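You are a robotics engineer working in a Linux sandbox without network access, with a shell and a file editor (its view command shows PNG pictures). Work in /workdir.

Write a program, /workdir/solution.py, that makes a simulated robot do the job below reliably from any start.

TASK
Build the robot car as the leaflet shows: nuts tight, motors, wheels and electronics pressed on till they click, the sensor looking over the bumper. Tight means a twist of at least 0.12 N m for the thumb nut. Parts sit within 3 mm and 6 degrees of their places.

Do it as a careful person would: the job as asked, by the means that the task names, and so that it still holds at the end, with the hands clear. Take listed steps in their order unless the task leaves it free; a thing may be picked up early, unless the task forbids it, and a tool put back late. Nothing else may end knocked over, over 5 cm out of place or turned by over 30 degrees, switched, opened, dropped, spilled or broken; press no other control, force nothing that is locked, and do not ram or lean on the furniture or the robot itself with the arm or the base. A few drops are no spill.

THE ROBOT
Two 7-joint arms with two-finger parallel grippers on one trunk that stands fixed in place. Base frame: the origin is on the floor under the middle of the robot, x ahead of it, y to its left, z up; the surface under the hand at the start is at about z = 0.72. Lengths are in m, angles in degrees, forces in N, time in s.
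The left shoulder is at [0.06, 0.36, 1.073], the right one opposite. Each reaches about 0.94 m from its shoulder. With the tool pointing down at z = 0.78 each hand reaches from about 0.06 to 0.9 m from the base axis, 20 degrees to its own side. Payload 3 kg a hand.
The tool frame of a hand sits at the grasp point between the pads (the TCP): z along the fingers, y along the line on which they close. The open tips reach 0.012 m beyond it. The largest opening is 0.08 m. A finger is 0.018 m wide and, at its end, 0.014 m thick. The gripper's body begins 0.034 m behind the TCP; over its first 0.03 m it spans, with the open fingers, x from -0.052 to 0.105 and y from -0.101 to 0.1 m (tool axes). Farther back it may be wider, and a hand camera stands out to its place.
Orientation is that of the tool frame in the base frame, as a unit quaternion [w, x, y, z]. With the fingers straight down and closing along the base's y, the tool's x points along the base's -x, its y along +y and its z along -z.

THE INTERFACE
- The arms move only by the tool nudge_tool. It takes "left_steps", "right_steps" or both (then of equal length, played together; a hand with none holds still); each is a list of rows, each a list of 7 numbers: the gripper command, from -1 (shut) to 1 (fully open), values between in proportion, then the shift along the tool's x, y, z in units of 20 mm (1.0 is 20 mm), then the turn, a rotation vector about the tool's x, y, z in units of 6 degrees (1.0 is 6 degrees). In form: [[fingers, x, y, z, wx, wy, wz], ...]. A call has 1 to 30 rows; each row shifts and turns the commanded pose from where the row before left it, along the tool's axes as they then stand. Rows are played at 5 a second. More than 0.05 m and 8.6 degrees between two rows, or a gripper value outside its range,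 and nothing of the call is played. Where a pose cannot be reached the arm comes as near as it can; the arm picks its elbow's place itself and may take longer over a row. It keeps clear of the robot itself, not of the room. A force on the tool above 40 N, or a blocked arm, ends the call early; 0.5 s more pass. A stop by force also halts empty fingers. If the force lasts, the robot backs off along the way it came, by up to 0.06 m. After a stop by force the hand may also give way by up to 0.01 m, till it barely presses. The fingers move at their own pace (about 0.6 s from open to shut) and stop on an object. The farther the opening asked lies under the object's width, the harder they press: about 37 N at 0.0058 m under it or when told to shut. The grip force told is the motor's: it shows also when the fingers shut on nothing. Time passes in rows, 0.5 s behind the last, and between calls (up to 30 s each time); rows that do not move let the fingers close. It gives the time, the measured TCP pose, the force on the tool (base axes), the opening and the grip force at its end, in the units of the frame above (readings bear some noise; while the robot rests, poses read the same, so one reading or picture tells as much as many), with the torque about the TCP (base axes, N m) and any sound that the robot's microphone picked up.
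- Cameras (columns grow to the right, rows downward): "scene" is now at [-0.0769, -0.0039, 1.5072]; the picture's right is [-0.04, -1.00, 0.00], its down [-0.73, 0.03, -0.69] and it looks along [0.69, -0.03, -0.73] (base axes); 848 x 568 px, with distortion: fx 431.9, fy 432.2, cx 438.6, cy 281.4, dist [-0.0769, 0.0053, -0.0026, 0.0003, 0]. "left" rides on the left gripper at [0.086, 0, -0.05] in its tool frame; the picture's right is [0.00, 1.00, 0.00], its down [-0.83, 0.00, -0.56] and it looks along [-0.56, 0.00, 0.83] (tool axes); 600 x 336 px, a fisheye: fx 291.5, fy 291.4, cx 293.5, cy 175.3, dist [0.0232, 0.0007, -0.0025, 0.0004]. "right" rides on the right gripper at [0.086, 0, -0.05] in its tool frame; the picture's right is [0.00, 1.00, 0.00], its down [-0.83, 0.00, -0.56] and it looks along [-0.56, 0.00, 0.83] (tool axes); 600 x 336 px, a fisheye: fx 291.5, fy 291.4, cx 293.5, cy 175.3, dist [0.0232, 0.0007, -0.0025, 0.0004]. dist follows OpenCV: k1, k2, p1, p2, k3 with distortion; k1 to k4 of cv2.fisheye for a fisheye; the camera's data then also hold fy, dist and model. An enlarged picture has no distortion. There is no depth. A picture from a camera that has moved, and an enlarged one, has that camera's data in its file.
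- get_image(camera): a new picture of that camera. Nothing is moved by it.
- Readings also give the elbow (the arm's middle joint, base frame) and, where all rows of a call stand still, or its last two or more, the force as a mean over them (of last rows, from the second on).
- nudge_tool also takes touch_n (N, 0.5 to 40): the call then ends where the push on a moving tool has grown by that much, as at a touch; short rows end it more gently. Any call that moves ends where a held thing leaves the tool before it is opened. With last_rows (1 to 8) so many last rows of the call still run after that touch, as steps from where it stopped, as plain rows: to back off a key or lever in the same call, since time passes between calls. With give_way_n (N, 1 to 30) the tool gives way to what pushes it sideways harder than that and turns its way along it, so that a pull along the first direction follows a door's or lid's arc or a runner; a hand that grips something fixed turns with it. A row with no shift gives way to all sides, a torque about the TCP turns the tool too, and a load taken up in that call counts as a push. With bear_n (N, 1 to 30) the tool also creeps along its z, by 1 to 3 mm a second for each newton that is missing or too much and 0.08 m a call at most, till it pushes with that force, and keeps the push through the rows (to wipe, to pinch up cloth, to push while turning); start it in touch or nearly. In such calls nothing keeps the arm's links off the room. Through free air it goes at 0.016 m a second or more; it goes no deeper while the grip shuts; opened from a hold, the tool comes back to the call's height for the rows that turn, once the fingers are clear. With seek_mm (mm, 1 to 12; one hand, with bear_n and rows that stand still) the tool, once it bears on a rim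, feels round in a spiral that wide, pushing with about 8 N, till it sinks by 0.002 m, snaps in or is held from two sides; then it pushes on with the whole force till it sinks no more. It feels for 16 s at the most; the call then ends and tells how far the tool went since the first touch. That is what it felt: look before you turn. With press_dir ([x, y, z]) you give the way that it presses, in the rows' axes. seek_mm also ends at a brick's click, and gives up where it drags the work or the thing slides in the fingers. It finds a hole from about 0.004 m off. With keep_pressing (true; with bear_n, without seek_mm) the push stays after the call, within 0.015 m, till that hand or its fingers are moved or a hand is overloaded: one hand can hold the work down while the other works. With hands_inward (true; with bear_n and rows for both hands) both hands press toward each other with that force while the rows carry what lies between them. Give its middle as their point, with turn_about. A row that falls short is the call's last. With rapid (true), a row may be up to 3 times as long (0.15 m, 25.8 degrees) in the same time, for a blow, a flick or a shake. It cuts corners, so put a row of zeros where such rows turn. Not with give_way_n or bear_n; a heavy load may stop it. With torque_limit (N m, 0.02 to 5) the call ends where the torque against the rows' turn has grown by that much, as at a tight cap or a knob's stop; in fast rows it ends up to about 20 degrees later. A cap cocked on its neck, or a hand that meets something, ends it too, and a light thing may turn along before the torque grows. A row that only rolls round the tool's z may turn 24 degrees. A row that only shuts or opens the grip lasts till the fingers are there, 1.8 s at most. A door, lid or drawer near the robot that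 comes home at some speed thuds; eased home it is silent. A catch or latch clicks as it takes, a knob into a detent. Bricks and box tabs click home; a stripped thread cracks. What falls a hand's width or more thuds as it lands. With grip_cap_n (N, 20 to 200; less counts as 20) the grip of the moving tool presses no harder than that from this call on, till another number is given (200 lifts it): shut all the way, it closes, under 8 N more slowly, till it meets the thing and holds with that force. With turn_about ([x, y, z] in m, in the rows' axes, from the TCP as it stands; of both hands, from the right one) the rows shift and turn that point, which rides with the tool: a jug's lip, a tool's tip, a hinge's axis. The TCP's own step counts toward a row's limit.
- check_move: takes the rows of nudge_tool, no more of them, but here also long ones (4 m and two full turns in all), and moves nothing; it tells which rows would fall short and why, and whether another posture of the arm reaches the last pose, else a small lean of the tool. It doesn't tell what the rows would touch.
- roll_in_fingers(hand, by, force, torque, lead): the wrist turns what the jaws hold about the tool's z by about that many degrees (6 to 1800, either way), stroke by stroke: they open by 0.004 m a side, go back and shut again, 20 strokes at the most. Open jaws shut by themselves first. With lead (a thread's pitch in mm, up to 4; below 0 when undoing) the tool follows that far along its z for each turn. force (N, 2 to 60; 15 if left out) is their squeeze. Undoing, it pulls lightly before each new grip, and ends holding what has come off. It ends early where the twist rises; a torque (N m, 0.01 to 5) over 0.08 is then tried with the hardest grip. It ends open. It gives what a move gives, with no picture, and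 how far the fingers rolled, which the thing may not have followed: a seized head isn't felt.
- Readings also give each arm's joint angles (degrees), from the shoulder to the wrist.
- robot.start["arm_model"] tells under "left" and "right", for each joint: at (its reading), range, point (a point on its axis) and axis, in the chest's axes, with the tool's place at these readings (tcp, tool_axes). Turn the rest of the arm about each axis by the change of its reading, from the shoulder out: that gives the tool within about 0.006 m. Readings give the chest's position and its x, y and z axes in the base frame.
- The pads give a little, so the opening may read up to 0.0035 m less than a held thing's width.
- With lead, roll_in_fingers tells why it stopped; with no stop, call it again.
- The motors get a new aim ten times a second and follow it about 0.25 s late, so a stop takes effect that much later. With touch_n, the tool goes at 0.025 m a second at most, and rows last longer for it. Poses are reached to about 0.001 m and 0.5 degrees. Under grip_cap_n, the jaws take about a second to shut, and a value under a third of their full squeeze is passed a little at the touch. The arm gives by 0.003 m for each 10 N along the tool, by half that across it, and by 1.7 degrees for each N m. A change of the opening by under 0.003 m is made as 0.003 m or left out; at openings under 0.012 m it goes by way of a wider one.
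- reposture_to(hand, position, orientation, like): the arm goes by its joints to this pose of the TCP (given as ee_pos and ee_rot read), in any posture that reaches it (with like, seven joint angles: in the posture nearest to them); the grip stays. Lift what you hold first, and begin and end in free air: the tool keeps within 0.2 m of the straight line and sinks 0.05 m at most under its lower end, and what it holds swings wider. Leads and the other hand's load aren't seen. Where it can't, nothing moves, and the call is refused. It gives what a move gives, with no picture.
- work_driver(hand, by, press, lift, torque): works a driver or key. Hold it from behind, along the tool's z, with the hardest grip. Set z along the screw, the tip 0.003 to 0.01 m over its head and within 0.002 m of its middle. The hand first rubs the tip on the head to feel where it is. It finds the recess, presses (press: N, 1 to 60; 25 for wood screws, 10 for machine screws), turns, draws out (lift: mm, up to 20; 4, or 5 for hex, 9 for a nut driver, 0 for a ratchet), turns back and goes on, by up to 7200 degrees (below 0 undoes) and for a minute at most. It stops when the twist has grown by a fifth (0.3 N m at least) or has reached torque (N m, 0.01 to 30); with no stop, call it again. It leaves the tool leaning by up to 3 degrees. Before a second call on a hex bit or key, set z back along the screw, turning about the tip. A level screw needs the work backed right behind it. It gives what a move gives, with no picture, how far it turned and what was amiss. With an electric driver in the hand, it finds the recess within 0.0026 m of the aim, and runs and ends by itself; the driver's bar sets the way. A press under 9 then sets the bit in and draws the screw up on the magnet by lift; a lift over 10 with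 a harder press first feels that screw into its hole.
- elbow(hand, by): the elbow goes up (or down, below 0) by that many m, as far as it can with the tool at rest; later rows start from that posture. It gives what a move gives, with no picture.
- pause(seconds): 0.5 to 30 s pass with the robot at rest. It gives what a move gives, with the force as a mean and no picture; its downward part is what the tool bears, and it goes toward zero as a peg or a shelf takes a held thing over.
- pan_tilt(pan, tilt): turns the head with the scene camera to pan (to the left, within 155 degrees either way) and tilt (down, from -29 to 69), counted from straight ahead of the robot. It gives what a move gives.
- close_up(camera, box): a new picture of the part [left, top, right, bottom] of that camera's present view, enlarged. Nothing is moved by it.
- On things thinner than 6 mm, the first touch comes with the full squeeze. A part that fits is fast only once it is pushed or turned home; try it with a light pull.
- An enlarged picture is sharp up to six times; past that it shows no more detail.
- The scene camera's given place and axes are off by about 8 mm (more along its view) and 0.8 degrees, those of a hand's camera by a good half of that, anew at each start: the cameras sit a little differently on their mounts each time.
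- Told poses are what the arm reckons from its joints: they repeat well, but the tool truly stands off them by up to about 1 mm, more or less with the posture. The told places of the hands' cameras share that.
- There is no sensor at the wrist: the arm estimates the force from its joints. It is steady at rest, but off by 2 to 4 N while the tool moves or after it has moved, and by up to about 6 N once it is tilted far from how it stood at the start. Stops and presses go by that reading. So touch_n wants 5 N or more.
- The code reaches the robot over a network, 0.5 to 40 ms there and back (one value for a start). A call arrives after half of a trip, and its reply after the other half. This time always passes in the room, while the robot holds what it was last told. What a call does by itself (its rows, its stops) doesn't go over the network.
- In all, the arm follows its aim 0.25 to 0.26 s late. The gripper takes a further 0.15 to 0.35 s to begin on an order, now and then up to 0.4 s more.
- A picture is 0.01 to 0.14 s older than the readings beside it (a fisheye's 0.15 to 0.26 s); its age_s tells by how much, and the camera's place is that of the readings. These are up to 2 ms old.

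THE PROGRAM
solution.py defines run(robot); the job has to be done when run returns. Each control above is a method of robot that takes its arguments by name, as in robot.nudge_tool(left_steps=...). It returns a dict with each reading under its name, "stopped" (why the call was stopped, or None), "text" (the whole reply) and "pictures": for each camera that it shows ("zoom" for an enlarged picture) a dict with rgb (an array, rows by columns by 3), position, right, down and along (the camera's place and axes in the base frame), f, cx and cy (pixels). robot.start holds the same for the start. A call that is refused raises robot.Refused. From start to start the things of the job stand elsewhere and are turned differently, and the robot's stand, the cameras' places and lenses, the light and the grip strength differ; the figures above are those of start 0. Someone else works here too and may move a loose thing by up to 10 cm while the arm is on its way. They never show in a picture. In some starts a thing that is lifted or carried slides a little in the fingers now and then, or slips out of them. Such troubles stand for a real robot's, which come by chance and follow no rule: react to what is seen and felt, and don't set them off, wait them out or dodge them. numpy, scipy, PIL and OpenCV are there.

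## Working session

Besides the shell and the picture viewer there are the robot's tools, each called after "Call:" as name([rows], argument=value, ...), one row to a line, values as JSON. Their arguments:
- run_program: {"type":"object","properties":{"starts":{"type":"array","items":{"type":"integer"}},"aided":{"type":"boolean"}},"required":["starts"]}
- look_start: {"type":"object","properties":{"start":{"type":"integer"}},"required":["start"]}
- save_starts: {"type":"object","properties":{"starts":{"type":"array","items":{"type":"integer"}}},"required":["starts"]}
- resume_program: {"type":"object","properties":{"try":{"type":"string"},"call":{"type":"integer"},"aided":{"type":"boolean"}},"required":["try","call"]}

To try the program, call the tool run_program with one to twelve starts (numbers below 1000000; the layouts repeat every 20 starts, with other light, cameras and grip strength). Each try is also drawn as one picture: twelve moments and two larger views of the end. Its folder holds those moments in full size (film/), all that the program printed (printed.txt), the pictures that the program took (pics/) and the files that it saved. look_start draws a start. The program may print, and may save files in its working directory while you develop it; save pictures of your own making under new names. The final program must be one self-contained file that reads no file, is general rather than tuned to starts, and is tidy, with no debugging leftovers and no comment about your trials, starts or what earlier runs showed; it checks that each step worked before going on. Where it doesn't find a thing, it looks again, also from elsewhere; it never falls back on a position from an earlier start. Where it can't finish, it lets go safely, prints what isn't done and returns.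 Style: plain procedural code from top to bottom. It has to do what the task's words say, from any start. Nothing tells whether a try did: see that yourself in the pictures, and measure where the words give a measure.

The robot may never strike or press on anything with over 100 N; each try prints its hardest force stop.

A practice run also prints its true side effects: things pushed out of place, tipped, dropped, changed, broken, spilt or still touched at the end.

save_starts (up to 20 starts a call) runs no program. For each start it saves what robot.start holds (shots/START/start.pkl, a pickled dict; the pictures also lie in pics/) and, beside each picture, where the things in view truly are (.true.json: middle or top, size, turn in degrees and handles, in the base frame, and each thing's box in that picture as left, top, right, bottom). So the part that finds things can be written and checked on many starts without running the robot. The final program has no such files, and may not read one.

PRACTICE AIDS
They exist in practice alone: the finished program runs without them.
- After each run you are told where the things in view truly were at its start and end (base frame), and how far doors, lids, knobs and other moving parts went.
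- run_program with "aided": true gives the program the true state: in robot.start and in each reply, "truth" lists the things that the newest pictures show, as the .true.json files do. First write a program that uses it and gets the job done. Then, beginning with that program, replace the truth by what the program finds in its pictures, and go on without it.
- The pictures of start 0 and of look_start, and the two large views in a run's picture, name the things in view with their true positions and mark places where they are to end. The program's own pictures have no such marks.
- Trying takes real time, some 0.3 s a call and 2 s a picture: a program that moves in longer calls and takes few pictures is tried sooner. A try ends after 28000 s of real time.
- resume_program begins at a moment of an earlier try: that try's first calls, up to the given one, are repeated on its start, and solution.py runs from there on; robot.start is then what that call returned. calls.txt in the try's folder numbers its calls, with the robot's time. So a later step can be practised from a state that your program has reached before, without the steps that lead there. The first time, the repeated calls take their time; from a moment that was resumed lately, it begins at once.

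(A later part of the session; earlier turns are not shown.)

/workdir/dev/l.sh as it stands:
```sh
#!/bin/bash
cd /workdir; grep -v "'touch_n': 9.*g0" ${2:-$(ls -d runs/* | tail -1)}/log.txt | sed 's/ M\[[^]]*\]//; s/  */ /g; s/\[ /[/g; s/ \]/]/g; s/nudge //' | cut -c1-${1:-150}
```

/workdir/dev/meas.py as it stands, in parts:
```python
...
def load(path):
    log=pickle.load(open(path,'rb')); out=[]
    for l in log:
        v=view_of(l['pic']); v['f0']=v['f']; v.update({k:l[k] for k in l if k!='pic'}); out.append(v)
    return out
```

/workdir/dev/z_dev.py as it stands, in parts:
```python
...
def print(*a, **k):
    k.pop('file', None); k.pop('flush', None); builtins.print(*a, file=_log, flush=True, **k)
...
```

View /workdir/start0/pics/000_scene.png

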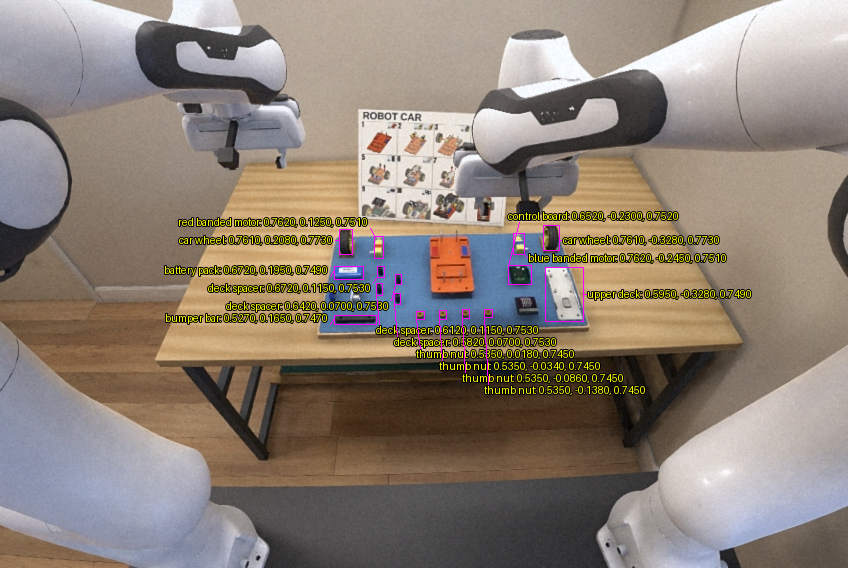

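```bash
cd /workdir; ls runs; ls runs/028_start64 runs/027_start64; cat dev/tc.py; cat /tmp/m2.py; cat /tmp/tp3.py; dev/l.sh 170 runs/027_start64 | head -120
```

```text
002_start1
003_start8
004_start8
005_start8
006_start8
007_start8
008_start12
008_start16
008_start26
008_start35
008_start38
008_start4
008_start7
008_start9
009_start22
009_start39
009_start44
009_start46
009_start48
009_start57
010_start8
011_start8
012_start8
013_start8
014_start8
015_start8
016_start8
017_start8
018_start8
019_start8
020_start8
021_start8
022_start8
023_start8
024_start8
025_start8
026_start8
027_start64
027_start67
027_start69
027_start70
028_start64
runs/027_start64:
calls.txt
film
film.png
log.txt
ov
pics
printed.txt
solution.py
state_0.pkl
state_1.pkl
state_10.pkl
state_11.pkl
state_12.pkl
state_13.pkl
state_14.pkl
state_15.pkl
state_16.pkl
state_17.pkl
state_18.pkl
state_19.pkl
state_2.pkl
state_3.pkl
state_4.pkl
state_5.pkl
state_6.pkl
state_7.pkl
state_8.pkl
state_9.pkl

runs/028_start64:
calls.txt
cases.pkl
film
film.png
log.txt
ov
pics
printed.txt
solution.py
state_0.pkl
exec(open('/workdir/dev/tv.py').read())
NAMES={'blue motor':'blue banded motor','red motor':'red banded motor','wheel':'car wheel','spacer':'deck spacer','nut':'thumb nut','bumper':'bumper bar','battery':'battery pack','board':'control board','deck':'upper deck'}
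def cases(run):
    out=[]
    for k,c in enumerate(pickle.load(open(f'/workdir/runs/{run}/cases.pkl','rb'))):
        if not c: continue
        c['k']=k; c['run']=run; out.append(c)
    return out
def prepare(c):
    vs=[v for v in load_views(f"/workdir/runs/{c['run']}/ov/views_d{c['k']}_*.pkl") if v['tag'] in c['tags']]
    now['car']=c['car']; now['things']=[dict(kind=k,pose=p,on=None) for k,p in c['things']]; now['holders']=[]
    tr=[t for t in c['truth'] or [] if t['name']==NAMES.get(c['kind'])]
    c['true']=min(tr,key=lambda t:norm(np.array(t['centre'])*1000-c['point'])) if tr else None
    return vs
exec(open('/workdir/dev/tc.py').read())
ims=[]; sel=[a.split(':') for a in sys.argv[2:]]; C={c['k']:c for c in cases(sys.argv[1])}
for k,*kind in sel:
    c=C[int(k)]; kind=kind[0] if kind else c['kind']
    vs=prepare(c); sh=SHAPES[kind]; t0=time.time()
    ev,m,p,lk=find_lying(vs,kind,c['point'],50+sh['radius']/2); ax=1 if kind=='wheel' else 2
    if p is None: print(k,kind,None); continue
    print(c['k'],c['kind'],'as',kind,'ev %.0f m %.2f likely %.2f'%(ev,m,lk),'tilt %.0f'%np.degrees(np.arccos(p[2,ax])),c['true'] and ((apply(p,sh['middle'])-np.array(c['true']['centre'])*1000).round(),c['true']['tilt']),'%.0fs'%(time.time()-t0),flush=True)
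    ims+=[draw(v,[(sh,p)],gap=5) for v in vs]
save(ims,f'/tmp/s{sel[0][0]}.png',6,300/600)
__name__='x'; exec(open('/tmp/tp.py').read())
rng=np.random.default_rng(int(sys.argv[1])); from collections import Counter
LAY=[(531,-60)]*3+[(531,40)]+[(581,-10)]*3+[(581,-160),(631,-60)]+[(631,-110)]*3+[(631,-10),(681,-60),(681,40),(681,-10),(681,-160)]+[(731,-110)]*3
res=Counter()
for n in range(int(sys.argv[2])):
    c=LAY[rng.integers(20)]; setup(c); k=rng.integers(19)
    for i,(kind,hk,seat) in enumerate(STEPS):
        host=next(t for t in now['things'] if t['kind']==hk)
        th=min([t for t in now['things'] if t['kind']==kind and not t.get('fast')],key=lambda t:norm((pose_of(t)-pose_of(host)@seat)[:3,3]))
        if i==k: break
        th.update(on=host,pose=seat,fast=True)
    if 'holder' in PARTS[kind]: continue
    sh=SHAPES[kind]
    for _ in range(200):
        a=rng.uniform(0,6.28); d=rng.uniform(30,100); p=stepped(th['pose'],(d*np.cos(a),d*np.sin(a),0,0,0,rng.uniform(-25,25)))
        x,y,_=apply(inv(now['car'])@p,sh['points']).T
        if MAT[0]<x.min() and x.max()<MAT[1]+10 and MAT[2]<y.min() and y.max()<MAT[3] and all(gap(sh,lifted(p,u),*o)>7.9 for o in obstacles(th) for u in (0,20)): break
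    else: continue
    th['pose']=p; t0=time.time(); r=route(th,pose_of(host)@seat,kind=='nut'); res[r[:4] if r[0] in 'NR' else 'ok']+=1
    if r=='NONE': print(c,kind,v6(inv(now['car'])@p)[[0,1,5]].round(),'%.0fs'%(time.time()-t0),flush=True)
print(res)
 car [531.14 -59.27 770. 0. 0. 0.07] 
 left mount [-3.2 1.53 1.17 0.04 -0.05 0.29] 
 right mount [0.89 1.07 7.51 0.13 0.29 -0.26] 
 scene mount [3.73 -3.57 13.67 0.92 -0.25 -0.01]
 parts deck [-86 -268 0]; wheel [80 -268 -179]; wheel [80 268 -1]; battery [-9 255 0]; board [-29 -170 0]; shield [-129 -170 0]; bumper [-154 225 0]; red motor [81 185 0]
== state 0 at call 40 t=80.3
 measure chassis [0.05 -0.1 -1.13 -0.1 0.04 0.04] [0.77, 0.75]
 measure red motor [-0.15 0.02 -1.14 0.08 0.11 -0.1] [0.78, 0.79]
 held red motor [-0.42 0.04 -0.35 0.16 -0.12 0.01] [0.71] w60.7 loose [-0.01 -0.01 -0.06] 0.71 vs 0.71
 took red motor right grip [0. 19. 0. -0. 90.] stretch 648
 held red motor [0.27 -0.05 0.14 -0.04 0.89 -0.] [0.7] w60.7 loose [0.08 -0.02 0.18] 0.70 vs 0.70
 #57 {'touch_n': 8} [0.6 0.4 1.17 0.01 0.25 0.05] F[-3. -2.2 7.1] w60.7 g36.4 
 #58 {'bear_n': 5} [0.6 0.5 1.17 0.01 0.25 0.05] F[-2.8 -2.1 5.2] w60.7 g35.7 
 #59 {'bear_n': 16} [0.65 0.55 0.87 -0.15 0.41 -0.11] F[-5.8 -4.5 14.7] w60.7 g36.0 
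 #60 {'bear_n': 20} [0.06 0.2 0.17 -0.31 0.08 -0.12] F[-7.7 -5.4 18.6] w60.7 g36.1 heard: snap
 #61 {'bear_n': 5} [-0.02 0.22 0.27 -0.23 0. -0.12] F[-2.8 -1.6 5.6] w60.7 g35.5 
 measure red motor [0.2 0.41 -0.78 -0.42 0.16 0.26] [0.76, 0.76]
== state 1 at call 67 t=138.7
 measure chassis [-0.03 0.24 -0.97 0.03 0.06 -0.02] [0.8, 0.68]
 measure blue motor [-0.06 0.22 -0.87 0.21 -0.04 0.23] [0.71, 0.76]
 held blue motor [-0.03 0.03 0.18 -0.17 0.48 0.02] [0.69] w60.6 loose [-0.07 0.07 0.09] 0.69 vs 0.69
 took blue motor right grip [0. 20. -4. 4. 90.] stretch 480
 held blue motor [0.05 0.09 -0.11 0.02 0.13 -0.06] [0.61] w60.6 loose [0.09 -0.04 0.14] 0.61 vs 0.61
 #87 {'touch_n': 8} [0.77 0.12 1.4 -0.03 -0.07 0.02] F[-3.5 -2.8 7.2] w60.6 g36.1 
 #88 {'bear_n': 5} [0.79 -0.05 1.5 0.05 -0.15 0.03] F[-2.9 -1.2 5.4] w60.6 g35.7 
 #89 {'bear_n': 16} [0.17 0.22 0.2 -0.03 -0.07 0.02] F[-4.5 -3.3 14.1] w60.6 g35.3 heard: snap
 #90 {'bear_n': 5} [0.1 -0.21 0.2 -0.11 -0.15 -0.05] F[-2.5 -1.8 5.5] w60.6 g36.2 
 measure blue motor [0. -0.34 -0.75 -0.37 0.05 0.14] [0.71, 0.7]
== state 2 at call 96 t=184.3
 measure red motor [0.22 -0.52 1.56 -0.03 0.14 0.07] [0.7, 0.69]
 measure wheel [0.27 -0.59 1.38 -0.03 0.02 0.44] [0.81, 0.79]
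 held wheel [0.27 -0.14 -0.01 -0.02 0.61 0.01] [0.72] w64.4 loose [0.01 0. 0.02] 0.72 vs 0.72
 took wheel left grip [0. 5. -0. -0. -90.] stretch 483
 held wheel [0.02 0.04 -0.04 0.01 -0.04 0.05] [0.7] w64.4 loose [-0.01 0.01 0.02] 0.71 vs 0.70
 #115 {'touch_n': 8} [0.42 1.68 -0.15 0.24 0.43 0.26] F[0.2 3.3 -1.1] w64.4 g35.6 stopped in row 9: touch
 #116 {'bear_n': 5} [0.32 1.59 -0.25 0.41 0.43 0.26] F[0.3 4.6 -1.] w64.4 g35.4 
 #117 {'bear_n': 16} [0.5 1.31 -0.24 0.65 0.67 0.26] F[-3.1 15. 2.2] w64.4 g35.9 
 #118 {'bear_n': 20} [0.4 1.22 -0.34 0.73 0.75 0.42] F[-4.1 19.8 3.5] w64.4 g36.3 
 #119 {'bear_n': 23} [0.2 0.12 0.16 0.73 0.75 0.18] F[-4.8 22.4 3.7] w64.4 g35.3 heard: snap
 #120 {'bear_n': 5} [0.12 0.3 0.06 0.49 0.51 0.18] F[-0.3 6.2 -1.2] w64.4 g35.8 
 measure wheel [0.07 -0.42 1.96 0.09 0.03 0.] [0.83, 0.74]
== state 3 at call 126 t=234.7
 measure blue motor [-0.27 -0.75 -0.72 -0.3 0.13 0.22] [0.69, 0.68]
 measure wheel [0.15 -0.01 -0.72 0.29 0. -0.64] [0.85, 0.7]
 held wheel [-0. -0.19 0.11 -0.01 0.52 0.06] [0.71] w64.5 loose [-0.03 0.03 0.06] 0.71 vs 0.71
 took wheel right grip [0. 5. -0. -0. -90.] stretch 463
 held wheel [-0.03 0.01 0.08 0.02 0.05 -0.02] [0.7] w64.5 loose [0.01 0. 0.01] 0.70 vs 0.70
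 #146 {'touch_n': 8} [-0.21 -0.9 -0.03 -0.23 0.1 -0.19] F[0.3 -10.4 0.4] w64.5 g35.7 stopped in row 10: touch
 #147 {'bear_n': 5} [-0.11 -0.9 -0.03 -0.23 0.1 -0.19] F[-0.9 -4.9 1.6] w64.5 g35.9 
 #148 {'bear_n': 16} [0.07 -0.6 -0.23 -0.23 0.27 -0.35] F[-1.9 -15. 3.5] w64.5 g36.1 
 #149 {'bear_n': 20} [0.17 -0.52 -0.23 -0.39 0.27 -0.52] F[-2.8 -19.4 4.5] w64.5 g35.6 
 #150 {'bear_n': 23} [0.17 -0.24 -0.24 -0.64 0.35 -0.68] F[-3.8 -22.8 5.4] w64.5 g36.5 
 #151 {'bear_n': 26} [0.06 0.47 -0.03 -0.47 0.35 -0.35] F[-3.7 -25.2 6.] w64.5 g36.1 heard: snap
 #152 {'bear_n': 5} [0.09 0.4 -0.13 -0.23 0.1 -0.27] F[-0.8 -6.8 2.] w64.5 g35.8 
 measure wheel [-0.11 -0.46 -0.37 0.28 0.02 0.08] [0.8, 0.61]
== state 4 at call 158 t=288.4
 measure chassis [0.11 0.39 1.91 0.19 -0.07 0.01] [0.76, 0.7]
 measure bumper [0.21 -0.41 1.52 0.24 0.03 -0.06] [0.85, 0.81]
 held bumper [-0.07 -0.1 0.23 -0.11 -0.47 0.14] [0.78] w12.1 loose [-0.05 0.05 -0.03] 0.77 vs 0.78
 took bumper left grip [0. 14. -0. -0. -90.] stretch 287
 held bumper [-0.07 -0.09 0.08 0.03 -0.06 0.02] [0.71] w12.1 loose [0.28 1.21 2.22] 0.65 vs 0.71
 #177 {'touch_n': 8} [-0.06 -0.42 -0.36 -0.15 -0.02 -0.11] F[-0.1 -2.7 2.] w12.1 g36.0 
 #178 {'bear_n': 5} [0.14 -0.56 -0.46 -0.32 -0.02 -0.11] F[-1. -0. 4.9] w12.1 g36.1 
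 measure bumper [0.19 0.15 1.67 0.19 0.05 0.07] [0.84, 0.81]
== state 5 at call 184 t=332.1
 measure chassis [0.01 -0.45 1.49 -0.03 -0.07 -0.15] [0.7, 0.6]
 measure battery [0.72 0.62 1.43 0.09 -0.25 0.05] [0.79, 0.73]
 held battery [-0.2 -0.05 0.31 -0.06 -0.21 -0.06] [0.77] w36.1 loose [-0.06 0.05 -0.02] 0.77 vs 0.77
 took battery left grip [0. 19. -0. -0. -90.] stretch 402
 held battery [0.22 -0.04 0.1 -0.1 0.19 0.11] [0.75] w36.1 loose [0.02 -0.01 0.01] 0.75 vs 0.75
 #203 {'touch_n': 8} [-0.03 -0.2 -0.02 -0.06 -0.09 -0.16] F[0.1 1.6 0.7] w36.1 g35.4 
 #204 {'bear_n': 5} [0.17 -0.2 -0.02 -0.06 -0.09 -0.16] F[-0.7 2.5 3.8] w36.1 g35.6 
 measure battery [0.17 -0.15 1.47 -0.06 -0.04 -0.09] [0.87, 0.82]
== state 6 at call 210 t=370.0
 measure chassis [0.18 0.05 1.88 0.14 -0.05 0.18] [0.66, 0.62]
 measure spacer [0.28 0.16 1.54 0.34 0.18 0.] [0.72, 0.75]
 held spacer [-0.45 -0.06 -0.67 -0.17 -0.04 -0.] [0.57] w11.4 loose [0.16 -0.12 -0.12] 0.59 vs 0.57
 took spacer left grip [0. 24. -0. -0. -75.] stretch 434
 held spacer [0.07 0.09 -0.1 -0.05 -0.11 0.] [0.59] w11.4 loose [0.02 -0.02 -0.01] 0.59 vs 0.59
 #230 {'touch_n': 8} [0.02 0.05 -0.31 0.11 0. -0.18] F[0.5 2.1 2.4] w11.4 g35.9 stopped in row 23: touch
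 #231 {'bear_n': 5} [0.32 -0.25 -0.41 0.11 0. -0.18] F[-0.1 2.7 5.1] w11.4 g36.0 
 measure spacer [-0.12 0.24 2.17 -0.13 0.16 0.] [0.66, 0.64]
== state 7 at call 237 t=412.3
 measure chassis [-0.5 0.08 1.57 0.16 -0.15 0.11] [0.76, 0.61]
 measure spacer [0.15 -0.01 1.16 0.34 0.29 0.] [0.71, 0.76]
 held spacer [-0.24 -0.26 -0.81 0.22 0.19 -0.] [0.53] w11.4 loose [0.2 -0.14 -0.1] 0.55 vs 0.53
 took spacer left grip [0. 24. -0. -0. -75.] stretch 438
 held spacer [0.1 0.07 -0.11 0.14 -0.1 0.] [0.61] w11.4 loose [0.05 -0.03 0.] 0.61 vs 0.61
 #254 {'touch_n': 8} [-0.04 -0.13 0.02 0.07 0.02 -0.07] F[-0.1 1.6 0.9] w11.4 g36.2 
 #255 {'bear_n': 5} [0.16 -0.33 -0.08 0.07 0.02 -0.15] F[-1.2 2.5 4.9] w11.4 g36.3 
 measure spacer [0.3 0.33 2.56 0.23 -0.09 -0.] [0.69, 0.59]
== state 8 at call 261 t=451.4
 measure chassis [0.08 0.05 1.59 0.13 0.07 -0.15] [0.75, 0.73]
 measure spacer [-0.06 -0.01 1.52 0.3 0.19 0.] [0.66, 0.75]
 held spacer [-0.26 -0.13 -0.27 -0.11 0.15 0.01] [0.59] w11.4 loose [-0.05 0.03 -0.01] 0.60 vs 0.59
 took spacer left grip [0. 24. -0. -0. -90.] stretch 386
 held spacer [-0.11 0.18 -0.16 -0.2 -0.12 0.01] [0.44] w11.4 loose [-0.03 0.03 0.04] 0.44 vs 0.44
 #280 {'touch_n': 8} [0.13 -0.2 0.11 -0.09 -0.1 -0.17] F[-0.9 0.5 2.4] w11.4 g36.1 
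 #281 {'bear_n': 5} [0.13 -0.3 0.11 -0.09 -0.1 -0.17] F[-1.4 1.1 4.7] w11.4 g36.4 
 measure spacer [-0.36 -0.02 1.81 -0.02 0.24 -0.] [0.76, 0.39]
== state 9 at call 287 t=497.0
 measure chassis [0.05 -0.03 1.54 -0.04 0.03 -0.07] [0.73, 0.73]
 measure spacer [-0.07 0.41 2.19 0.09 0.19 0.] [0.74, 0.74]
 held spacer [-0.24 -0.15 0.2 -0.04 0.24 -0.] [0.67] w11.4 loose [-0.16 0.11 0.05] 0.68 vs 0.67
 took spacer left grip [0. 24. -0. -0. -75.] stretch 383
 held spacer [-0.25 -0.06 -0.15 0.1 -0.16 -0.] [0.69] w11.4 loose [-0.09 0.05 -0.] 0.70 vs 0.69
 #309 {'touch_n': 8} [0.3 -0.18 0.42 0.11 -0.12 -0.08] F[-1.2 2.7 4.6] w11.4 g35.7 
 #310 {'bear_n': 5} [0.4 -0.18 0.42 0.11 -0.12 -0.08] F[-1.2 2.6 4.8] w11.4 g35.5 
 measure spacer [0.34 0.19 3.23 0.14 -0.1 0.] [0.76, 0.45]
== state 10 at call 316 t=548.7
 measure chassis [-0.26 -0.01 -1.57 0.05 0.11 0.12] [0.61, 0.6]
 measure deck [-0.33 -0.16 -1.23 -0.1 0.03 0.2] [0.69, 0.66]
 held deck [0.02 0.14 -0.37 -0.39 -0.03 0.33] [0.57] w55.4 loose [0. 0.02 0.07] 0.57 vs 0.57
 took deck right grip [0. 13. 0. -0. 0.] stretch 301
 held deck [-0.02 -0.02 -0.08 -0.1 0. -0.04] [0.6] w55.4 loose [0. 0.08 0.09] 0.60 vs 0.60
 #337 {'touch_n': 8} [0.79 0.14 0.51 0.21 -0.16 0.15] F[-2.3 -2.7 5.7] w55.4 g35.2 stopped in row 11: touch
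 #338 {'bear_n': 5} [0.89 0.24 0.51 0.21 -0.16 0.15] F[-3.7 -2.7 4.4] w55.4 g35.7 
 measure deck [0.61 0.57 -0.95 0.11 -0.04 0.1] [0.59, 0.57]
== state 11 at call 344 t=602.2
 measure chassis [0.33 -0.18 -1.34 0.12 0.01 0.07] [0.7, 0.43]
```

```bash
cd /workdir; python - <<'E'
import pickle,glob,numpy as np,re
s=pickle.load(open(sorted(glob.glob('shots/*/start.pkl'))[0],'rb'))
np.set_printoptions(precision=3,suppress=True,linewidth=200)
for h in ('left','right'):
    m=s['arm_model'][h]
    for k,v in m.items(): print(h,k,np.array(v).round(3).tolist())
import collections
M=collections.defaultdict(list);H=collections.defaultdict(list)
for f in glob.glob('runs/027*/log.txt'):
    for l in open(f):
        m=re.match(r'\s+measure (\D+?) \[.*\] \[([\d.]+), ([\d.]+)\]',l)
        if m: M[m[1]].append((float(m[2]),float(m[3])))
        m=re.match(r'\s+held (\D+?) \[.*\] \[([\d.]+)\] w',l)
        if m: H[m[1]].append(float(m[2]))
for k in M: print(k,np.min(M[k],0),np.median(M[k],0),'held',H[k] and (min(H[k]),np.median(H[k])))
E
cat /tmp/tp.py; cat dev/tv.py; grep -n -B6 -A12 "slipped" runs/027_start67/log.txt | cut -c1-200
```

```text
left at [5.28, 2.25, -0.47, 111.93, 0.04, 65.8, 4.82]
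left range [[-164.0, 164.0], [-99.0, 99.0], [-164.0, 164.0], [6.0, 174.0], [-164.0, 164.0], [-33.0, 179.0], [-209.0, 119.0]]
left point [[0.06, 0.36, 0.0], [0.06, 0.36, 0.0], [0.072, 0.359, 0.316], [0.154, 0.352, 0.312], [0.537, 0.32, 0.23], [0.537, 0.32, 0.23], [0.625, 0.312, 0.124]]
left axis [[0.0, 0.0, -1.0], [0.092, 0.996, 0.0], [-0.039, 0.004, -0.999], [0.084, 0.996, 0.0], [-0.909, 0.076, 0.41], [0.084, 0.996, -0.0], [-0.0, 0.0, 1.0]]
exec(open('/workdir/dev/tv.py').read())
now['shoulder']={'left':np.array([60,360,1073.]),'right':np.array([60,-360,1073.])}
def nm(r):
    h,g,w,goal=r; tilt=np.degrees(np.arcsin(g[2,0])); return f"{h[0]}{np.degrees(np.arctan2(-g[0,1],g[1,1])):.0f}"+(f"/{tilt:.0f}" if abs(tilt)>1 else '')
def setup(c):
    C=frame((*c,768)); now['car']=C
    now['things']=[dict(kind='chassis',pose=C,on=None,fast=True)]+[dict(kind=k,pose=p,on=None) for k,p in kit(C[:3,3])]
    now['holders']=[(SHAPES[PARTS[t['kind']]['holder']],t['pose']) for t in now['things'] if 'holder' in PARTS[t['kind']]]
def route(th,goal,scr):
    r=plan(th,pose_of(th),goal,scr)
    if r: return nm(r)
    for spot in free_spots(th):
        r2=plan(th,spot,goal,scr); r1=r2 and plan(th,pose_of(th),spot,lean=55)
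        if r1: return f"RELAY({nm(r1)} {v6(inv(now['car'])@spot)[:2]} {nm(r2)})"
    return 'NONE'
if __name__=='__main__':
  for c in ((731,-110),(731,-160),(731,40),(731,-60),(481,-60)):
    setup(c); t0=time.time(); s=str(c)
    for kind,hk,seat in STEPS:
        host=next(t for t in now['things'] if t['kind']==hk)
        th=min([t for t in now['things'] if t['kind']==kind and not t.get('fast')],key=lambda t:norm((pose_of(t)-pose_of(host)@seat)[:3,3]))
        s+=f" {kind[:3]}:"+route(th,pose_of(host)@seat,kind=='nut')
        th.update(on=host,pose=seat,fast=True)
    print(s,f'{time.time()-t0:.0f}s')
import os; os.environ['OMP_NUM_THREADS']='1'; os.environ['OPENBLAS_NUM_THREADS']='1'
import glob,pickle,time,sys,re
for f in sorted(glob.glob('/workdir/src/[a-y]_*.py')): exec(compile(open(f).read(),f,'exec'))
np.set_printoptions(precision=2,suppress=True,linewidth=200)
def v6(M): return np.r_[M[:3,3],turn_of(M)]
def draw(v,items,gain=1.2,gap=4):
    im=(255*(v['rgb']/255.)**(1/gain)).astype(np.uint8)
    for k,(sh,p) in enumerate(items):
        for x,y in visible_edges(v,SHAPES[sh] if isinstance(sh,str) else sh,p,gap)[1]:
            cv2.circle(im,(int(round(x*8)),int(round(y*8))),6,((0,255,0),(255,0,255),(255,255,0),(0,255,255))[k%4],-1,cv2.LINE_AA,3)
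    return im
def save(ims,path,cols=3,scale=1):
    ims=[cv2.resize(i,None,fx=scale,fy=scale,interpolation=cv2.INTER_AREA) for i in ims]
    H=max(i.shape[0] for i in ims);W=max(i.shape[1] for i in ims)
    o=np.zeros((H*((len(ims)+cols-1)//cols),W*min(cols,len(ims)),3),np.uint8)
    for k,i in enumerate(ims): o[(k//cols)*H:(k//cols)*H+i.shape[0],(k%cols)*W:(k%cols)*W+i.shape[1]]=i
    cv2.imwrite(path,o[...,::-1])
KIT=[('wheel',(611,208,773),0),('wheel',(611,-328,773),180),('red motor',(612,125,740),0),('blue motor',(612,-245,740),0),('battery',(522,195,740),0),('servo',(448.4,225,740),0),('sensor',(444.7,172,740),90),('bumper',(377,165,740),0),
 ('spacer',(522,115,740),0),('spacer',(492,70,740),0),('spacer',(462,115,740),0),('spacer',(432,70,740),0),('nut',(385,18,740),0),('nut',(385,-34,740),0),('nut',(385,-86,740),0),('nut',(385,-138,740),0),('deck',(445,-328,740),0),('board',(502,-230,747.4),0),('shield',(402,-230,740),0)]
def kit(C): return [(k,frame(np.array(p)-(531,-60,768)+C,(0,0,a))) for k,p,a in KIT]
def sil(v,sh,p):
    m=np.zeros(v['rgb'].shape[:2],np.uint8)
    for c in sh['corners']: cv2.fillConvexPoly(m,cv2.convexHull(np.round(project(v,apply(p,c))).astype(np.int32)),1)
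    return m>0
def load_views(pattern):
    out=[]
    for f in sorted(glob.glob(pattern)):
        for l in pickle.load(open(f,'rb')):
            v=view_of(dict(rgb=l['rgb'],f=l['f'],cx=l['centre'][0],cy=l['centre'][1]),l['told'],np.eye(4))
            v.update(eye=l['eye'],tag=l['tag'],tool=l['tool'],width=l['width'],fits=l['fits'],camera=l['camera'],file=f,blockers=[(SHAPES[k],p,g) for k,p,g in l['blockers']]); out.append(v)
    return out
def tune(make,params,groups,spread=(3,3,3,2,2,2),steps=(.4,.2,.1)):
    """groups: list of [views,pose]; coordinate descent on edge residuals"""
    def cost(p):
        sh=make(**p); c=0
        for g in groups:
            pose=fit(g[0],sh,g[1],spread,.6,g[1])
            for v in g[0]:
                _,px,n=visible_edges(v,sh,pose); ps=pixel_size(v,sh,pose); o,s=nearest_edges(v['image'],px,n,max(1/ps,2))
                c-=np.mean(s/(s+8)*np.exp(-.5*(o*ps/.25)**2))
        return c/sum(len(g[0]) for g in groups)
    best=cost(params); print(round(best,3))
    for st in steps:
        for k in params:
            for d in (st,-st):
                while True:
                    q=dict(params,**{k:params[k]+d}); c=cost(q)
                    if c>=best-1e-4: break
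                    best,params=c,q
        for g in groups: g[1]=fit(g[0],make(**params),g[1],spread,1,g[1])
        print(round(best,3),{k:round(x,2) for k,x in params.items()},flush=True)
    return params
111-  measure chassis [-0.25 -0.12 -0.65 -0.1  -0.06 -0.09] [0.69, 0.64]
112-  measure spacer [-0.55  0.61 -0.07  0.32  0.26  0.  ] [0.73, 0.78]
113-   #291 nudge {'touch_n': 9} [-69.68 175.48  -3.79] F[ 0.1 -0.5 -0.8] M[-0.03, 0.17, -0.06] w22.7 g0.1 
114-  held spacer [-0.37  0.22 -0.19  0.06  0.05 -0.01] [0.51] w11.5 loose [-0.1   0.07  0.05] 0.48 vs 0.51
115-  took spacer left grip [  0.  24.  -0.  -0. -60.] stretch 484
116-   #296 nudge {} [ -0.25  45.55  86.37   0.11   0.02 -10.13] F[ 0.   0.8 -0.1] M[-0.24, 0.14, -0.07] w0.0 g24.9 heard: thud | stopped in row 6: the held thing left the tool; the commanded pose is 
117:the spacer slipped out of the fingers; looking again
118-  parts deck [ -85 -268    0]; board [ -29 -170    0]; shield [-128 -170    0]; servo [-81 285   1]; sensor [-86 231  90]; spacer [-68  76   0]; nut [-145   26    0]; nut [-145  -26    0]; nut [-1
119-  measure chassis [ 0.53  0.16 -0.55 -0.1   0.09  0.08] [0.71, 0.62]
120-  measure spacer [-0.33  0.58  0.52  0.31 -0.09 -0.  ] [0.68, 0.68]
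121-   #308 nudge {'touch_n': 9} [-68.7   77.18  -2.99] F[ 0.8 -0.3 -1. ] M[-0.13, 0.21, -0.1] w22.1 g0.0 
122-  held spacer [-0.41  0.11 -0.37  0.29  0.35 -0.02] [0.47] w11.8 loose [-0.05  0.02  0.  ] 0.47 vs 0.47
123-  took spacer left grip [  0.  24.  -0.  -0. -60.] stretch 517
124-  held spacer [-0.02  0.03 -0.1   0.01 -0.13 -0.01] [0.47] w11.8 loose [ 0.07 -0.05 -0.03] 0.47 vs 0.47
125-   #317 nudge {'touch_n': 8} [ 0.4  -0.04  0.37  0.08 -0.08  0.27] F[-1.1 -0.1 -1.7] M[-0.15, -0.04, -0.06] w11.8 g31.8 stopped in row 23: touch
126-   #318 nudge {'bear_n': 5} [ 0.8  -0.34  0.37  0.08 -0.08  0.27] F[-3.5  1.5  5.1] M[-0.12, 0.05, -0.06] w11.8 g31.6 
127-  measure spacer [ 0.12 -0.28  0.21 -0.15  0.41  0.  ] [0.69, 0.4]
128-== state 10 at call 324 t=580.9
129-  measure chassis [ 0.49 -0.82  0.64 -0.04  0.08 -0.11] [0.6, 0.57]Traceback (most recent call last):
  File "<stdin>", line 6, in <module>
numpy._core._exceptions._UFuncOutputCastingError: Cannot cast ufunc 'multiply' output from dtype('float64') to dtype('bool') with casting rule 'same_kind'
```

```bash
cd /workdir; python - <<'E'
import pickle,glob,numpy as np,re
s=pickle.load(open(sorted(glob.glob('shots/*/start.pkl'))[0],'rb'))
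print({k:v for k,v in s['arm_model']['right'].items()})
import collections
M=collections.defaultdict(list);H=collections.defaultdict(list)
for f in glob.glob('runs/027*/log.txt'):
    for l in open(f):
        m=re.match(r'\s+measure (\D+?) \[.*\] \[([\d.]+), ([\d.]+)\]',l)
        if m: M[m[1]].append((float(m[2]),float(m[3])))
        m=re.match(r'\s+held (\D+?) \[.*\] \[([\d.]+)\] w',l)
        if m: H[m[1]].append(float(m[2]))
for k in M: print(k,np.min(M[k],0),np.median(M[k],0),'held',H[k] and (min(H[k]),np.median(H[k])))
E
dev/l.sh 170 runs/027_start69 | sed -n 5,32p;  dev/l.sh 170 runs/027_start67 | sed -n '/state 11/,/state 13/p' | head -60
```

```text
{'at': [18.99, -6.33, 5.49, 127.74, 0.67, 58.53, 24.02], 'range': [[-164.0, 164.0], [-99.0, 99.0], [-164.0, 164.0], [6.0, 174.0], [-164.0, 164.0], [-33.0, 179.0], [-209.0, 119.0]], 'point': [[0.06, -0.36, 0.0], [0.06, -0.36, 0.0], [0.0271, -0.3713, 0.3141], [0.1017, -0.3373, 0.3231], [0.4397, -0.1852, 0.1932], [0.4397, -0.1852, 0.1932], [0.5201, -0.1493, 0.0863]], 'axis': [[0.0, 0.0, 1.0], [-0.3254, 0.9456, 0.0], [-0.1042, -0.0358, 0.9939], [-0.4138, 0.9103, -0.0105], [0.779, 0.3481, -0.5216], [-0.4083, 0.9129, -0.0005], [0.0007, -0.0003, -1.0]], 'slides': [False, False, False, False, False, False, False], 'tcp': [0.5202, -0.1493, -0.0137], 'tool_axes': [[-1.0, -0.0014, -0.0007], [-0.0014, 1.0, -0.0003], [0.0007, -0.0003, -1.0]]}
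chassis [0.51 0.38] [0.695 0.64 ] held []
red motor [0.69 0.63] [0.74  0.745] held (0.64, np.float64(0.71))
blue motor [0.69 0.63] [0.705 0.695] held (0.58, np.float64(0.635))
wheel [0.76 0.54] [0.8   0.715] held (0.62, np.float64(0.695))
bumper [0.8 0.7] [0.84  0.775] held (0.57, np.float64(0.675))
battery [0.72 0.66] [0.79 0.74] held (0.7, np.float64(0.745))
spacer [0.63 0.31] [0.72 0.68] held (0.38, np.float64(0.58))
deck [0.47 0.43] [0.61  0.575] held (0.57, np.float64(0.595))
nut [0.39 0.32] [0.545 0.495] held (0.32, np.float64(0.47))
servo [0.44 0.42] [0.545 0.455] held (0.4, np.float64(0.475))
board [0.33 0.23] [0.62 0.43] held (0.35, np.float64(0.475))
shield [0.53 0.4 ] [0.615 0.505] held (0.4, np.float64(0.535))
sensor [0.52 0.42] [0.715 0.615] held (0.34, np.float64(0.665))
 parts deck [-86 -268 0]; wheel [80 -268 -180]; wheel [80 268 -1]; battery [-9 255 0]; board [-29 -170 0]; shield [-128 -170 0]; bumper [-154 225 0]; red motor [81 185 0]
== state 0 at call 40 t=84.0
 measure red motor [-1.37 0.68 0.76 0.27 -0.06 -0.09] [0.81, 0.79]
 held red motor [-0.58 0.86 0.26 -0.44 -0.06 0.31] [0.71] w60.7 loose [-0.29 0.22 0.03] 0.72 vs 0.71
 took red motor left grip [0. 21. -12. 12. 89.] stretch 699
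 held red motor [-0.04 0.22 0.21 -0.09 -0.02 -0.19] [0.73] w60.7 loose [-0.13 0.1 0.03] 0.74 vs 0.73
 #55 {'touch_n': 6} [61.15 179.95 -6.42] F[0.4 0.6 1.7] w60.7 g33.2 stopped in row 8: touch
 #56 {'bear_n': 3} [60.25 180.45 -6.52] F[0.2 1.1 2.7] w60.7 g33.4 
 #59 {} [42. 155.01 109.78] F[0.1 0.4 0.] w66.7 g0.0 left hand out of reach, approached as far as the arm can: row 9 (row 9: the arm is stretched; short by 0.003 m and 4.
 #60 {} [40.6 156.81 109.98] F[0.5 0.1 0.2] w66.7 g0.0 left hand out of reach, approached as far as the arm can: row 1 (row 1: the arm is stretched; short by 0.005 m and 
 #62 {} [40.1 156.71 109.88] F[-0.4 -0.2 0.] w66.7 g0.1 left hand out of reach, approached as far as the arm can: row 2 (row 2: the arm is stretched; short by 0.004 m and
 #63 {} [38.2 157.6 110.28] F[0.7 -1. 0.9] w66.7 g0.2 left hand out of reach, approached as far as the arm can: row 1 (row 1: the arm is stretched; short by 0.002 m and 6
 measure chassis [-0.65 0.6 -0.25 -0.23 0.11 -0.14] [0.76, 0.74]
 #65 {} [36.5 159. 109.48] F[0.4 0.9 0.9] w28.6 g0.0 left hand out of reach, approached as far as the arm can: row 2 (row 2: the arm is stretched; short by 0.001 m and 5.
 #68 {} [36. 158.4 110.08] F[-1. 1.2 0.8] w28.6 g0.1 left hand out of reach, approached as far as the arm can: row 2 (row 2: the arm is stretched; short by 0.001 m and 7.
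 #69 {} [37.69 160.1 98.18] F[-0.1 -0.5 1.7] w28.6 g0.1 left hand out of reach, approached as far as the arm can: row 1 (row 1: the arm is stretched; short by 0.025 m and
 measure red motor [1.44 -0.55 -0.71 -0.35 0.12 -0.07] [0.71, 0.77]
 #73 {} [34.99 160.79 96.38] F[-0.8 0.2 2.1] w28.6 g0.0 left hand out of reach, approached as far as the arm can: row 1 (row 1: the arm is stretched; short by 0.003 m and
 #75 {} [34.99 161.19 96.68] F[0.2 0.4 1.4] w28.6 g0.2 left hand out of reach, approached as far as the arm can: row 1 (row 1: the arm is stretched; short by 0.003 m and 
 #77 {} [34.29 161.79 95.38] F[-1.6 -0.3 1.1] w28.6 g0.0 left hand out of reach, approached as far as the arm can: row 1 (row 1: the arm is stretched; short by 0.003 m an
 #79 {} [33.79 162.99 95.08] F[-1.1 1.2 0.1] w28.6 g0.0 left hand out of reach, approached as far as the arm can: row 1 (row 1: the arm is stretched; short by 0.004 m and
the fingers met something beside the red motor; looking again
 parts deck [-86 -268 0]; wheel [80 -268 -180]; wheel [80 268 -1]; battery [-9 255 -1]; board [-29 -170 0]; shield [-128 -170 0]; bumper [-153 225 0]; red motor [61 179 0
 measure chassis [-0.29 -0.73 -0.2 -0.03 -0.04 0.11] [0.83, 0.75]
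 measure red motor [-1.72 0.01 0.06 0.03 0.09 -0.12] [0.82, 0.78]
 held red motor [-0.06 0.63 0.17 0.07 -0.19 0.18] [0.74] w18.0 loose [-0.05 0.02 -0.04] 0.75 vs 0.74
 took red motor left grip [0. 22. -47. 0. 174.] stretch 621
 held red motor [0.01 0.01 0.08 -0.01 0.05 -0.18] [0.73] w18.0 loose [-0.01 0.01 0.01] 0.74 vs 0.73
== state 11 at call 349 t=629.4
 measure chassis [-0.56 0.99 0.46 -0.03 -0.04 0.3] [0.64, 0.41]
 measure nut [-0.71 0.17 0.76 -0.03 -0.03 0.] [0.57, 0.55]
 held nut [-0.16 0.15 0.55 0.06 0.38 -0.] [0.47] w16.8 loose [-0.45 0.29 -0.28] 0.47 vs 0.47
 took nut left grip [0. 15. -0. -0. -60.] stretch 473
 held nut [-0.2 0.16 -0.07 0. -0.14 -0.01] [0.44] w16.8 loose [-0.2 0.12 -0.15] 0.44 vs 0.44
 #368 {'touch_n': 8} [0.22 -0.24 5.03 0.07 0.21 0.23] F[-1.8 0.7 -0.4] w16.8 g32.0 stopped in row 8: touch
 #369 {'bear_n': 5} [0.82 -0.74 4.73 0.07 0.21 0.23] F[-3.7 1.6 4.6] w16.8 g32.0 
 #370 {'bear_n': 5} [78.1 20.05 50.31] F[1.4 0. 3.7] w16.8 g31.9 
 #415 {'torque_limit': 0.22} [77.6 20.25 45.71] F[-0.6 2.2 0.2] w16.8 g32.1 stopped in row 3: the torque grew by the amount asked; the commanded pose is now the measured 
 #419 {'torque_limit': 0.22} [77.8 20.25 45.21] F[0.7 0.6 0.] w16.6 g32.3 stopped in row 3: the torque grew by the amount asked; the commanded pose is now the measured on
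 measure nut [-0.43 -0.1 0.86 -0. 0.25 0.] [0.49, 0.44]
== state 12 at call 425 t=825.8
 measure chassis [-0.54 -0.27 -0.14 0.08 0.06 -0.03] [0.63, 0.45]
 measure nut [-0.68 -0.27 0.19 -0.08 0.02 -0.] [0.6, 0.51]
 held nut [-0.39 0.21 0.08 0.15 -0.03 0.] [0.44] w16.8 loose [-0.65 0.41 -0.42] 0.44 vs 0.44
 took nut left grip [0. 15. -0. -0. -120.] stretch 500
 held nut [0.26 -0.05 0.06 0.2 0.07 -0.01] [0.35] w16.8 loose [0.08 -0.06 0.] 0.34 vs 0.35
 #442 {'touch_n': 8} [0.27 -0.33 5.47 -0.21 -0.12 -0.11] F[-0.1 0.4 -0.3] w16.8 g32.2 stopped in row 7: touch
 #443 {'bear_n': 5} [0.27 -0.33 5.37 -0.21 -0.12 -0.11] F[0.8 0.8 4.4] w16.8 g32.9 
 #444 {'bear_n': 5} [78.27 -19.05 49.41] F[-1.7 -0.5 5.5] w16.8 g32.1 
 #487 {'torque_limit': 0.22} [77.37 -17.85 45.01] F[-1.5 -1.1 0.3] w17.0 g32.1 
 #496 {'torque_limit': 0.22} [78.17 -17.45 44.91] F[-0.4 3.3 0.7] w16.8 g31.7 stopped in row 6: the torque grew by the amount asked; the commanded pose is now the measure
 #503 {'torque_limit': 0.22} [77.57 -18.05 45.11] F[0.1 -1.1 0.6] w17.0 g32.1 
 #509 {'torque_limit': 0.22} [77.97 -17.65 44.01] F[-0.6 1.3 -0.7] w16.6 g31.7 stopped in row 3: the torque grew by the amount asked; the commanded pose is now the measur
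 #515 {'torque_limit': 0.22} [77.57 -18.65 44.51] F[0.8 0.8 -0.4] w17.0 g32.0 stopped in row 8: the torque grew by the amount asked; the commanded pose is now the measure
 measure nut [-0.61 -0.45 1.85 0.09 0.29 -0.] [0.45, 0.43]
== state 13 at call 521 t=1067.5
```

```bash
cd /workdir; grep -n "measure board\|held board" runs/027*/log.txt | cut -c1-170; ls runs/027_start67/ov | grep -E "_1[67]\.(jpg|pkl)|views_1[67]"; cat dev/sheet.py
```

```text
runs/027_start64/log.txt:200:  measure board [ 0.38 -0.42 -1.35  0.    0.28 -0.23] [0.7, 0.52]
runs/027_start64/log.txt:202:  held board [-0.31  0.15  0.03 -0.9  -0.28  0.06] [0.53] w46.9 loose [-0.05  0.04 -0.03] 0.54 vs 0.53
runs/027_start64/log.txt:204:  held board [ 0.06 -0.03  0.08 -0.08  0.08 -0.05] [0.42] w46.9 loose [-0.02  0.01 -0.01] 0.42 vs 0.42
runs/027_start64/log.txt:209:  measure board [-0.04 -0.16 -0.51  0.03 -0.08 -0.5 ] [0.63, 0.44]
runs/027_start64/log.txt:211:  measure board [-0.05 -0.4  -0.05  0.15  0.19 -0.48] [0.63, 0.45]
runs/027_start67/log.txt:207:  measure board [ 0.86 -0.37  0.58 -0.02  0.37  0.02] [0.64, 0.54]
runs/027_start67/log.txt:209:  held board [-0.51  0.08  0.13  0.15 -0.3  -0.22] [0.52] w47.0 loose [-0.09  0.07 -0.06] 0.52 vs 0.52
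runs/027_start67/log.txt:211:  held board [ 0.02 -0.05  0.14 -0.07  0.03  0.04] [0.43] w47.0 loose [-0.05  0.05 -0.02] 0.43 vs 0.43
runs/027_start67/log.txt:218:  measure board [ 2.06 -0.75  1.55  0.04 -0.19 -0.52] [0.33, 0.23]
runs/027_start67/log.txt:220:  measure board [ 0.72 -0.16  0.69 -0.1   0.2  -0.51] [0.61, 0.41]
runs/027_start69/log.txt:218:  measure board [ 1.87 -0.65  0.    0.02 -0.09  0.21] [0.72, 0.55]
runs/027_start69/log.txt:220:  held board [-0.17 -0.36 -0.06  0.1   0.06  0.08] [0.53] w47.0 loose [-0.02  0.02 -0.01] 0.53 vs 0.53
runs/027_start69/log.txt:222:  held board [ 0.04 -0.03 -0.01 -0.   -0.02 -0.  ] [0.36] w47.0 loose [-0.23 -0.17 -0.92] 0.32 vs 0.36
runs/027_start69/log.txt:228:  measure board [ 0.18  0.35  1.87  0.03  0.32 -0.06] [0.6, 0.41]
runs/027_start69/log.txt:230:  measure board [ 0.29  0.44  1.81 -0.03  0.31 -0.13] [0.61, 0.42]
runs/027_start70/log.txt:195:  measure board [ 0.55 -0.78  0.32  0.04  0.24  0.1 ] [0.67, 0.51]
runs/027_start70/log.txt:197:  held board [-0.58  0.08 -0.03  0.25 -0.19  0.07] [0.54] w47.0 loose [-0.08  0.06 -0.05] 0.55 vs 0.54
runs/027_start70/log.txt:199:  held board [ 0.04  0.03  0.03 -0.01 -0.    0.07] [0.35] w47.0 loose [-0.06  0.04 -0.03] 0.36 vs 0.35
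runs/027_start70/log.txt:205:  measure board [-0.12 -0.48  1.23 -0.03 -0.15 -0.69] [0.56, 0.39]
runs/027_start70/log.txt:207:  measure board [-0.44 -0.42  2.07  0.04  0.43 -0.67] [0.57, 0.4]
0717_r_16.jpg
0719_r_16.jpg
0721_r_16.jpg
0723_r_16.jpg
0729_r_16.jpg
0731_r_16.jpg
0743_r_16.jpg
0745_r_16.jpg
0748_l_17.jpg
0750_l_17.jpg
0752_l_17.jpg
0754_l_17.jpg
0761_l_17.jpg
0763_l_17.jpg
0773_l_17.jpg
0775_l_17.jpg
views_16_0717.pkl
views_17_0748.pkl
import sys
from PIL import Image, ImageDraw
def sheet(files,out,cols=3,size=None):
    ims=[Image.open(f).convert('RGB') for f in files]
    if size: ims=[im.resize((size,int(im.height*size/im.width)),Image.LANCZOS) for im in ims]
    W=max(i.width for i in ims);H=max(i.height for i in ims)
    o=Image.new('RGB',(W*cols,H*((len(ims)+cols-1)//cols)))
    for i,im in enumerate(ims):
        o.paste(im,((i%cols)*W,(i//cols)*H))
        ImageDraw.Draw(o).text(((i%cols)*W+3,(i//cols)*H+3),'/'.join(files[i].split('/')[-3::2]) if files[i].count('/')>1 else files[i],fill=(255,255,0))
    o.save(out)
if __name__=='__main__':
    sheet(sys.argv[4:],sys.argv[1],int(sys.argv[2]),int(sys.argv[3]) or None)
```

```bash
cd /workdir/runs/027_start67/ov; python /workdir/dev/sheet.py /tmp/a.png 4 400 0721_r_16.jpg 0723_r_16.jpg 0743_r_16.jpg 0745_r_16.jpg 0729_r_16.jpg 0731_r_16.jpg 0748_l_17.jpg 0750_l_17.jpg; cd /workdir;  dev/l.sh 170 runs/027_start67 | sed -n '/state 15/,/state 17/p'
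```

```text
== state 15 at call 686 t=1463.5
 measure deck [-0.07 0.18 0. -0.03 0.02 -0.56] [0.62, 0.58]
 measure servo [-1.28 0.49 0.26 0.17 0.05 -2.3] [0.53, 0.45]
 held servo [0.32 0.3 -0.05 0.03 1.79 -0.04] [0.54] w11.5 loose [0.29 -0.1 0.37] 0.54 vs 0.54
 took servo left grip [0. 21. 0. -0. 0.] stretch 454
 held servo [0.19 0.03 -0. -0.04 0.32 0.06] [0.44] w11.5 loose [-0.25 0.3 0.22] 0.45 vs 0.44
 #705 {'touch_n': 8} [-0.47 0.27 1.98 -0.06 -0.03 -0.03] F[0.3 1.8 1.4] w11.5 g32.0 stopped in row 7: touch
 #706 {'bear_n': 5} [-0.37 0.17 1.78 -0.06 -0.03 -0.03] F[-0.7 2.2 4.7] w11.5 g32.4 
 #707 {'bear_n': 16} [0.11 -0.53 1.38 -0.06 -0.26 -0.03] F[-4.3 4.8 14.5] w11.5 g32.1 heard: snap
 #708 {'bear_n': 5} [-0.01 -0.43 0.88 -0.06 0.09 -0.03] F[-0.6 1.4 5.3] w11.5 g31.7 
 measure servo [-0.1 0.03 1.23 -0. 0.34 -0.34] [0.54, 0.43]
== state 16 at call 714 t=1508.2
 measure deck [1.8 -0.63 0.32 0.05 -0.15 -0.53] [0.47, 0.47]
 measure board [0.86 -0.37 0.58 -0.02 0.37 0.02] [0.64, 0.54]
 held board [-0.51 0.08 0.13 0.15 -0.3 -0.22] [0.52] w47.0 loose [-0.09 0.07 -0.06] 0.52 vs 0.52
 took board right grip [0. 12. 0. -0. 0.] stretch 550
 held board [0.02 -0.05 0.14 -0.07 0.03 0.04] [0.43] w47.0 loose [-0.05 0.05 -0.02] 0.43 vs 0.43
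 #734 {'touch_n': 8} [0.1 0.37 2.46 0.1 -0.19 -0.1] F[-1. 0.8 3.4] w47.0 g31.8 stopped in row 5: touch
 #735 {'bear_n': 5} [0.1 0.45 2.36 -0.02 -0.18 -0.1] F[-1. 0.8 4.8] w47.0 g31.5 
 #736 {'bear_n': 16} [0.2 0.47 2.16 0.1 -0.19 0.02] F[-5.1 -2. 14.6] w47.0 g32.5 
 #737 {'bear_n': 20} [0.2 0.57 2.06 0.1 -0.19 0.02] F[-7.5 -3.5 19.4] w47.0 g32.0 
 #738 {'bear_n': 23} [-0.03 0.35 1.06 -0.02 -0.07 0.02] F[-8.2 -4.2 22.1] w47.0 g31.8 heard: snap
 #739 {'bear_n': 5} [-0.03 0.35 1.06 -0.02 -0.07 0.02] F[-0.6 0.7 6.7] w47.0 g31.5 
 measure board [2.06 -0.75 1.55 0.04 -0.19 -0.52] [0.33, 0.23]
== state 17 at call 745 t=1563.8
```

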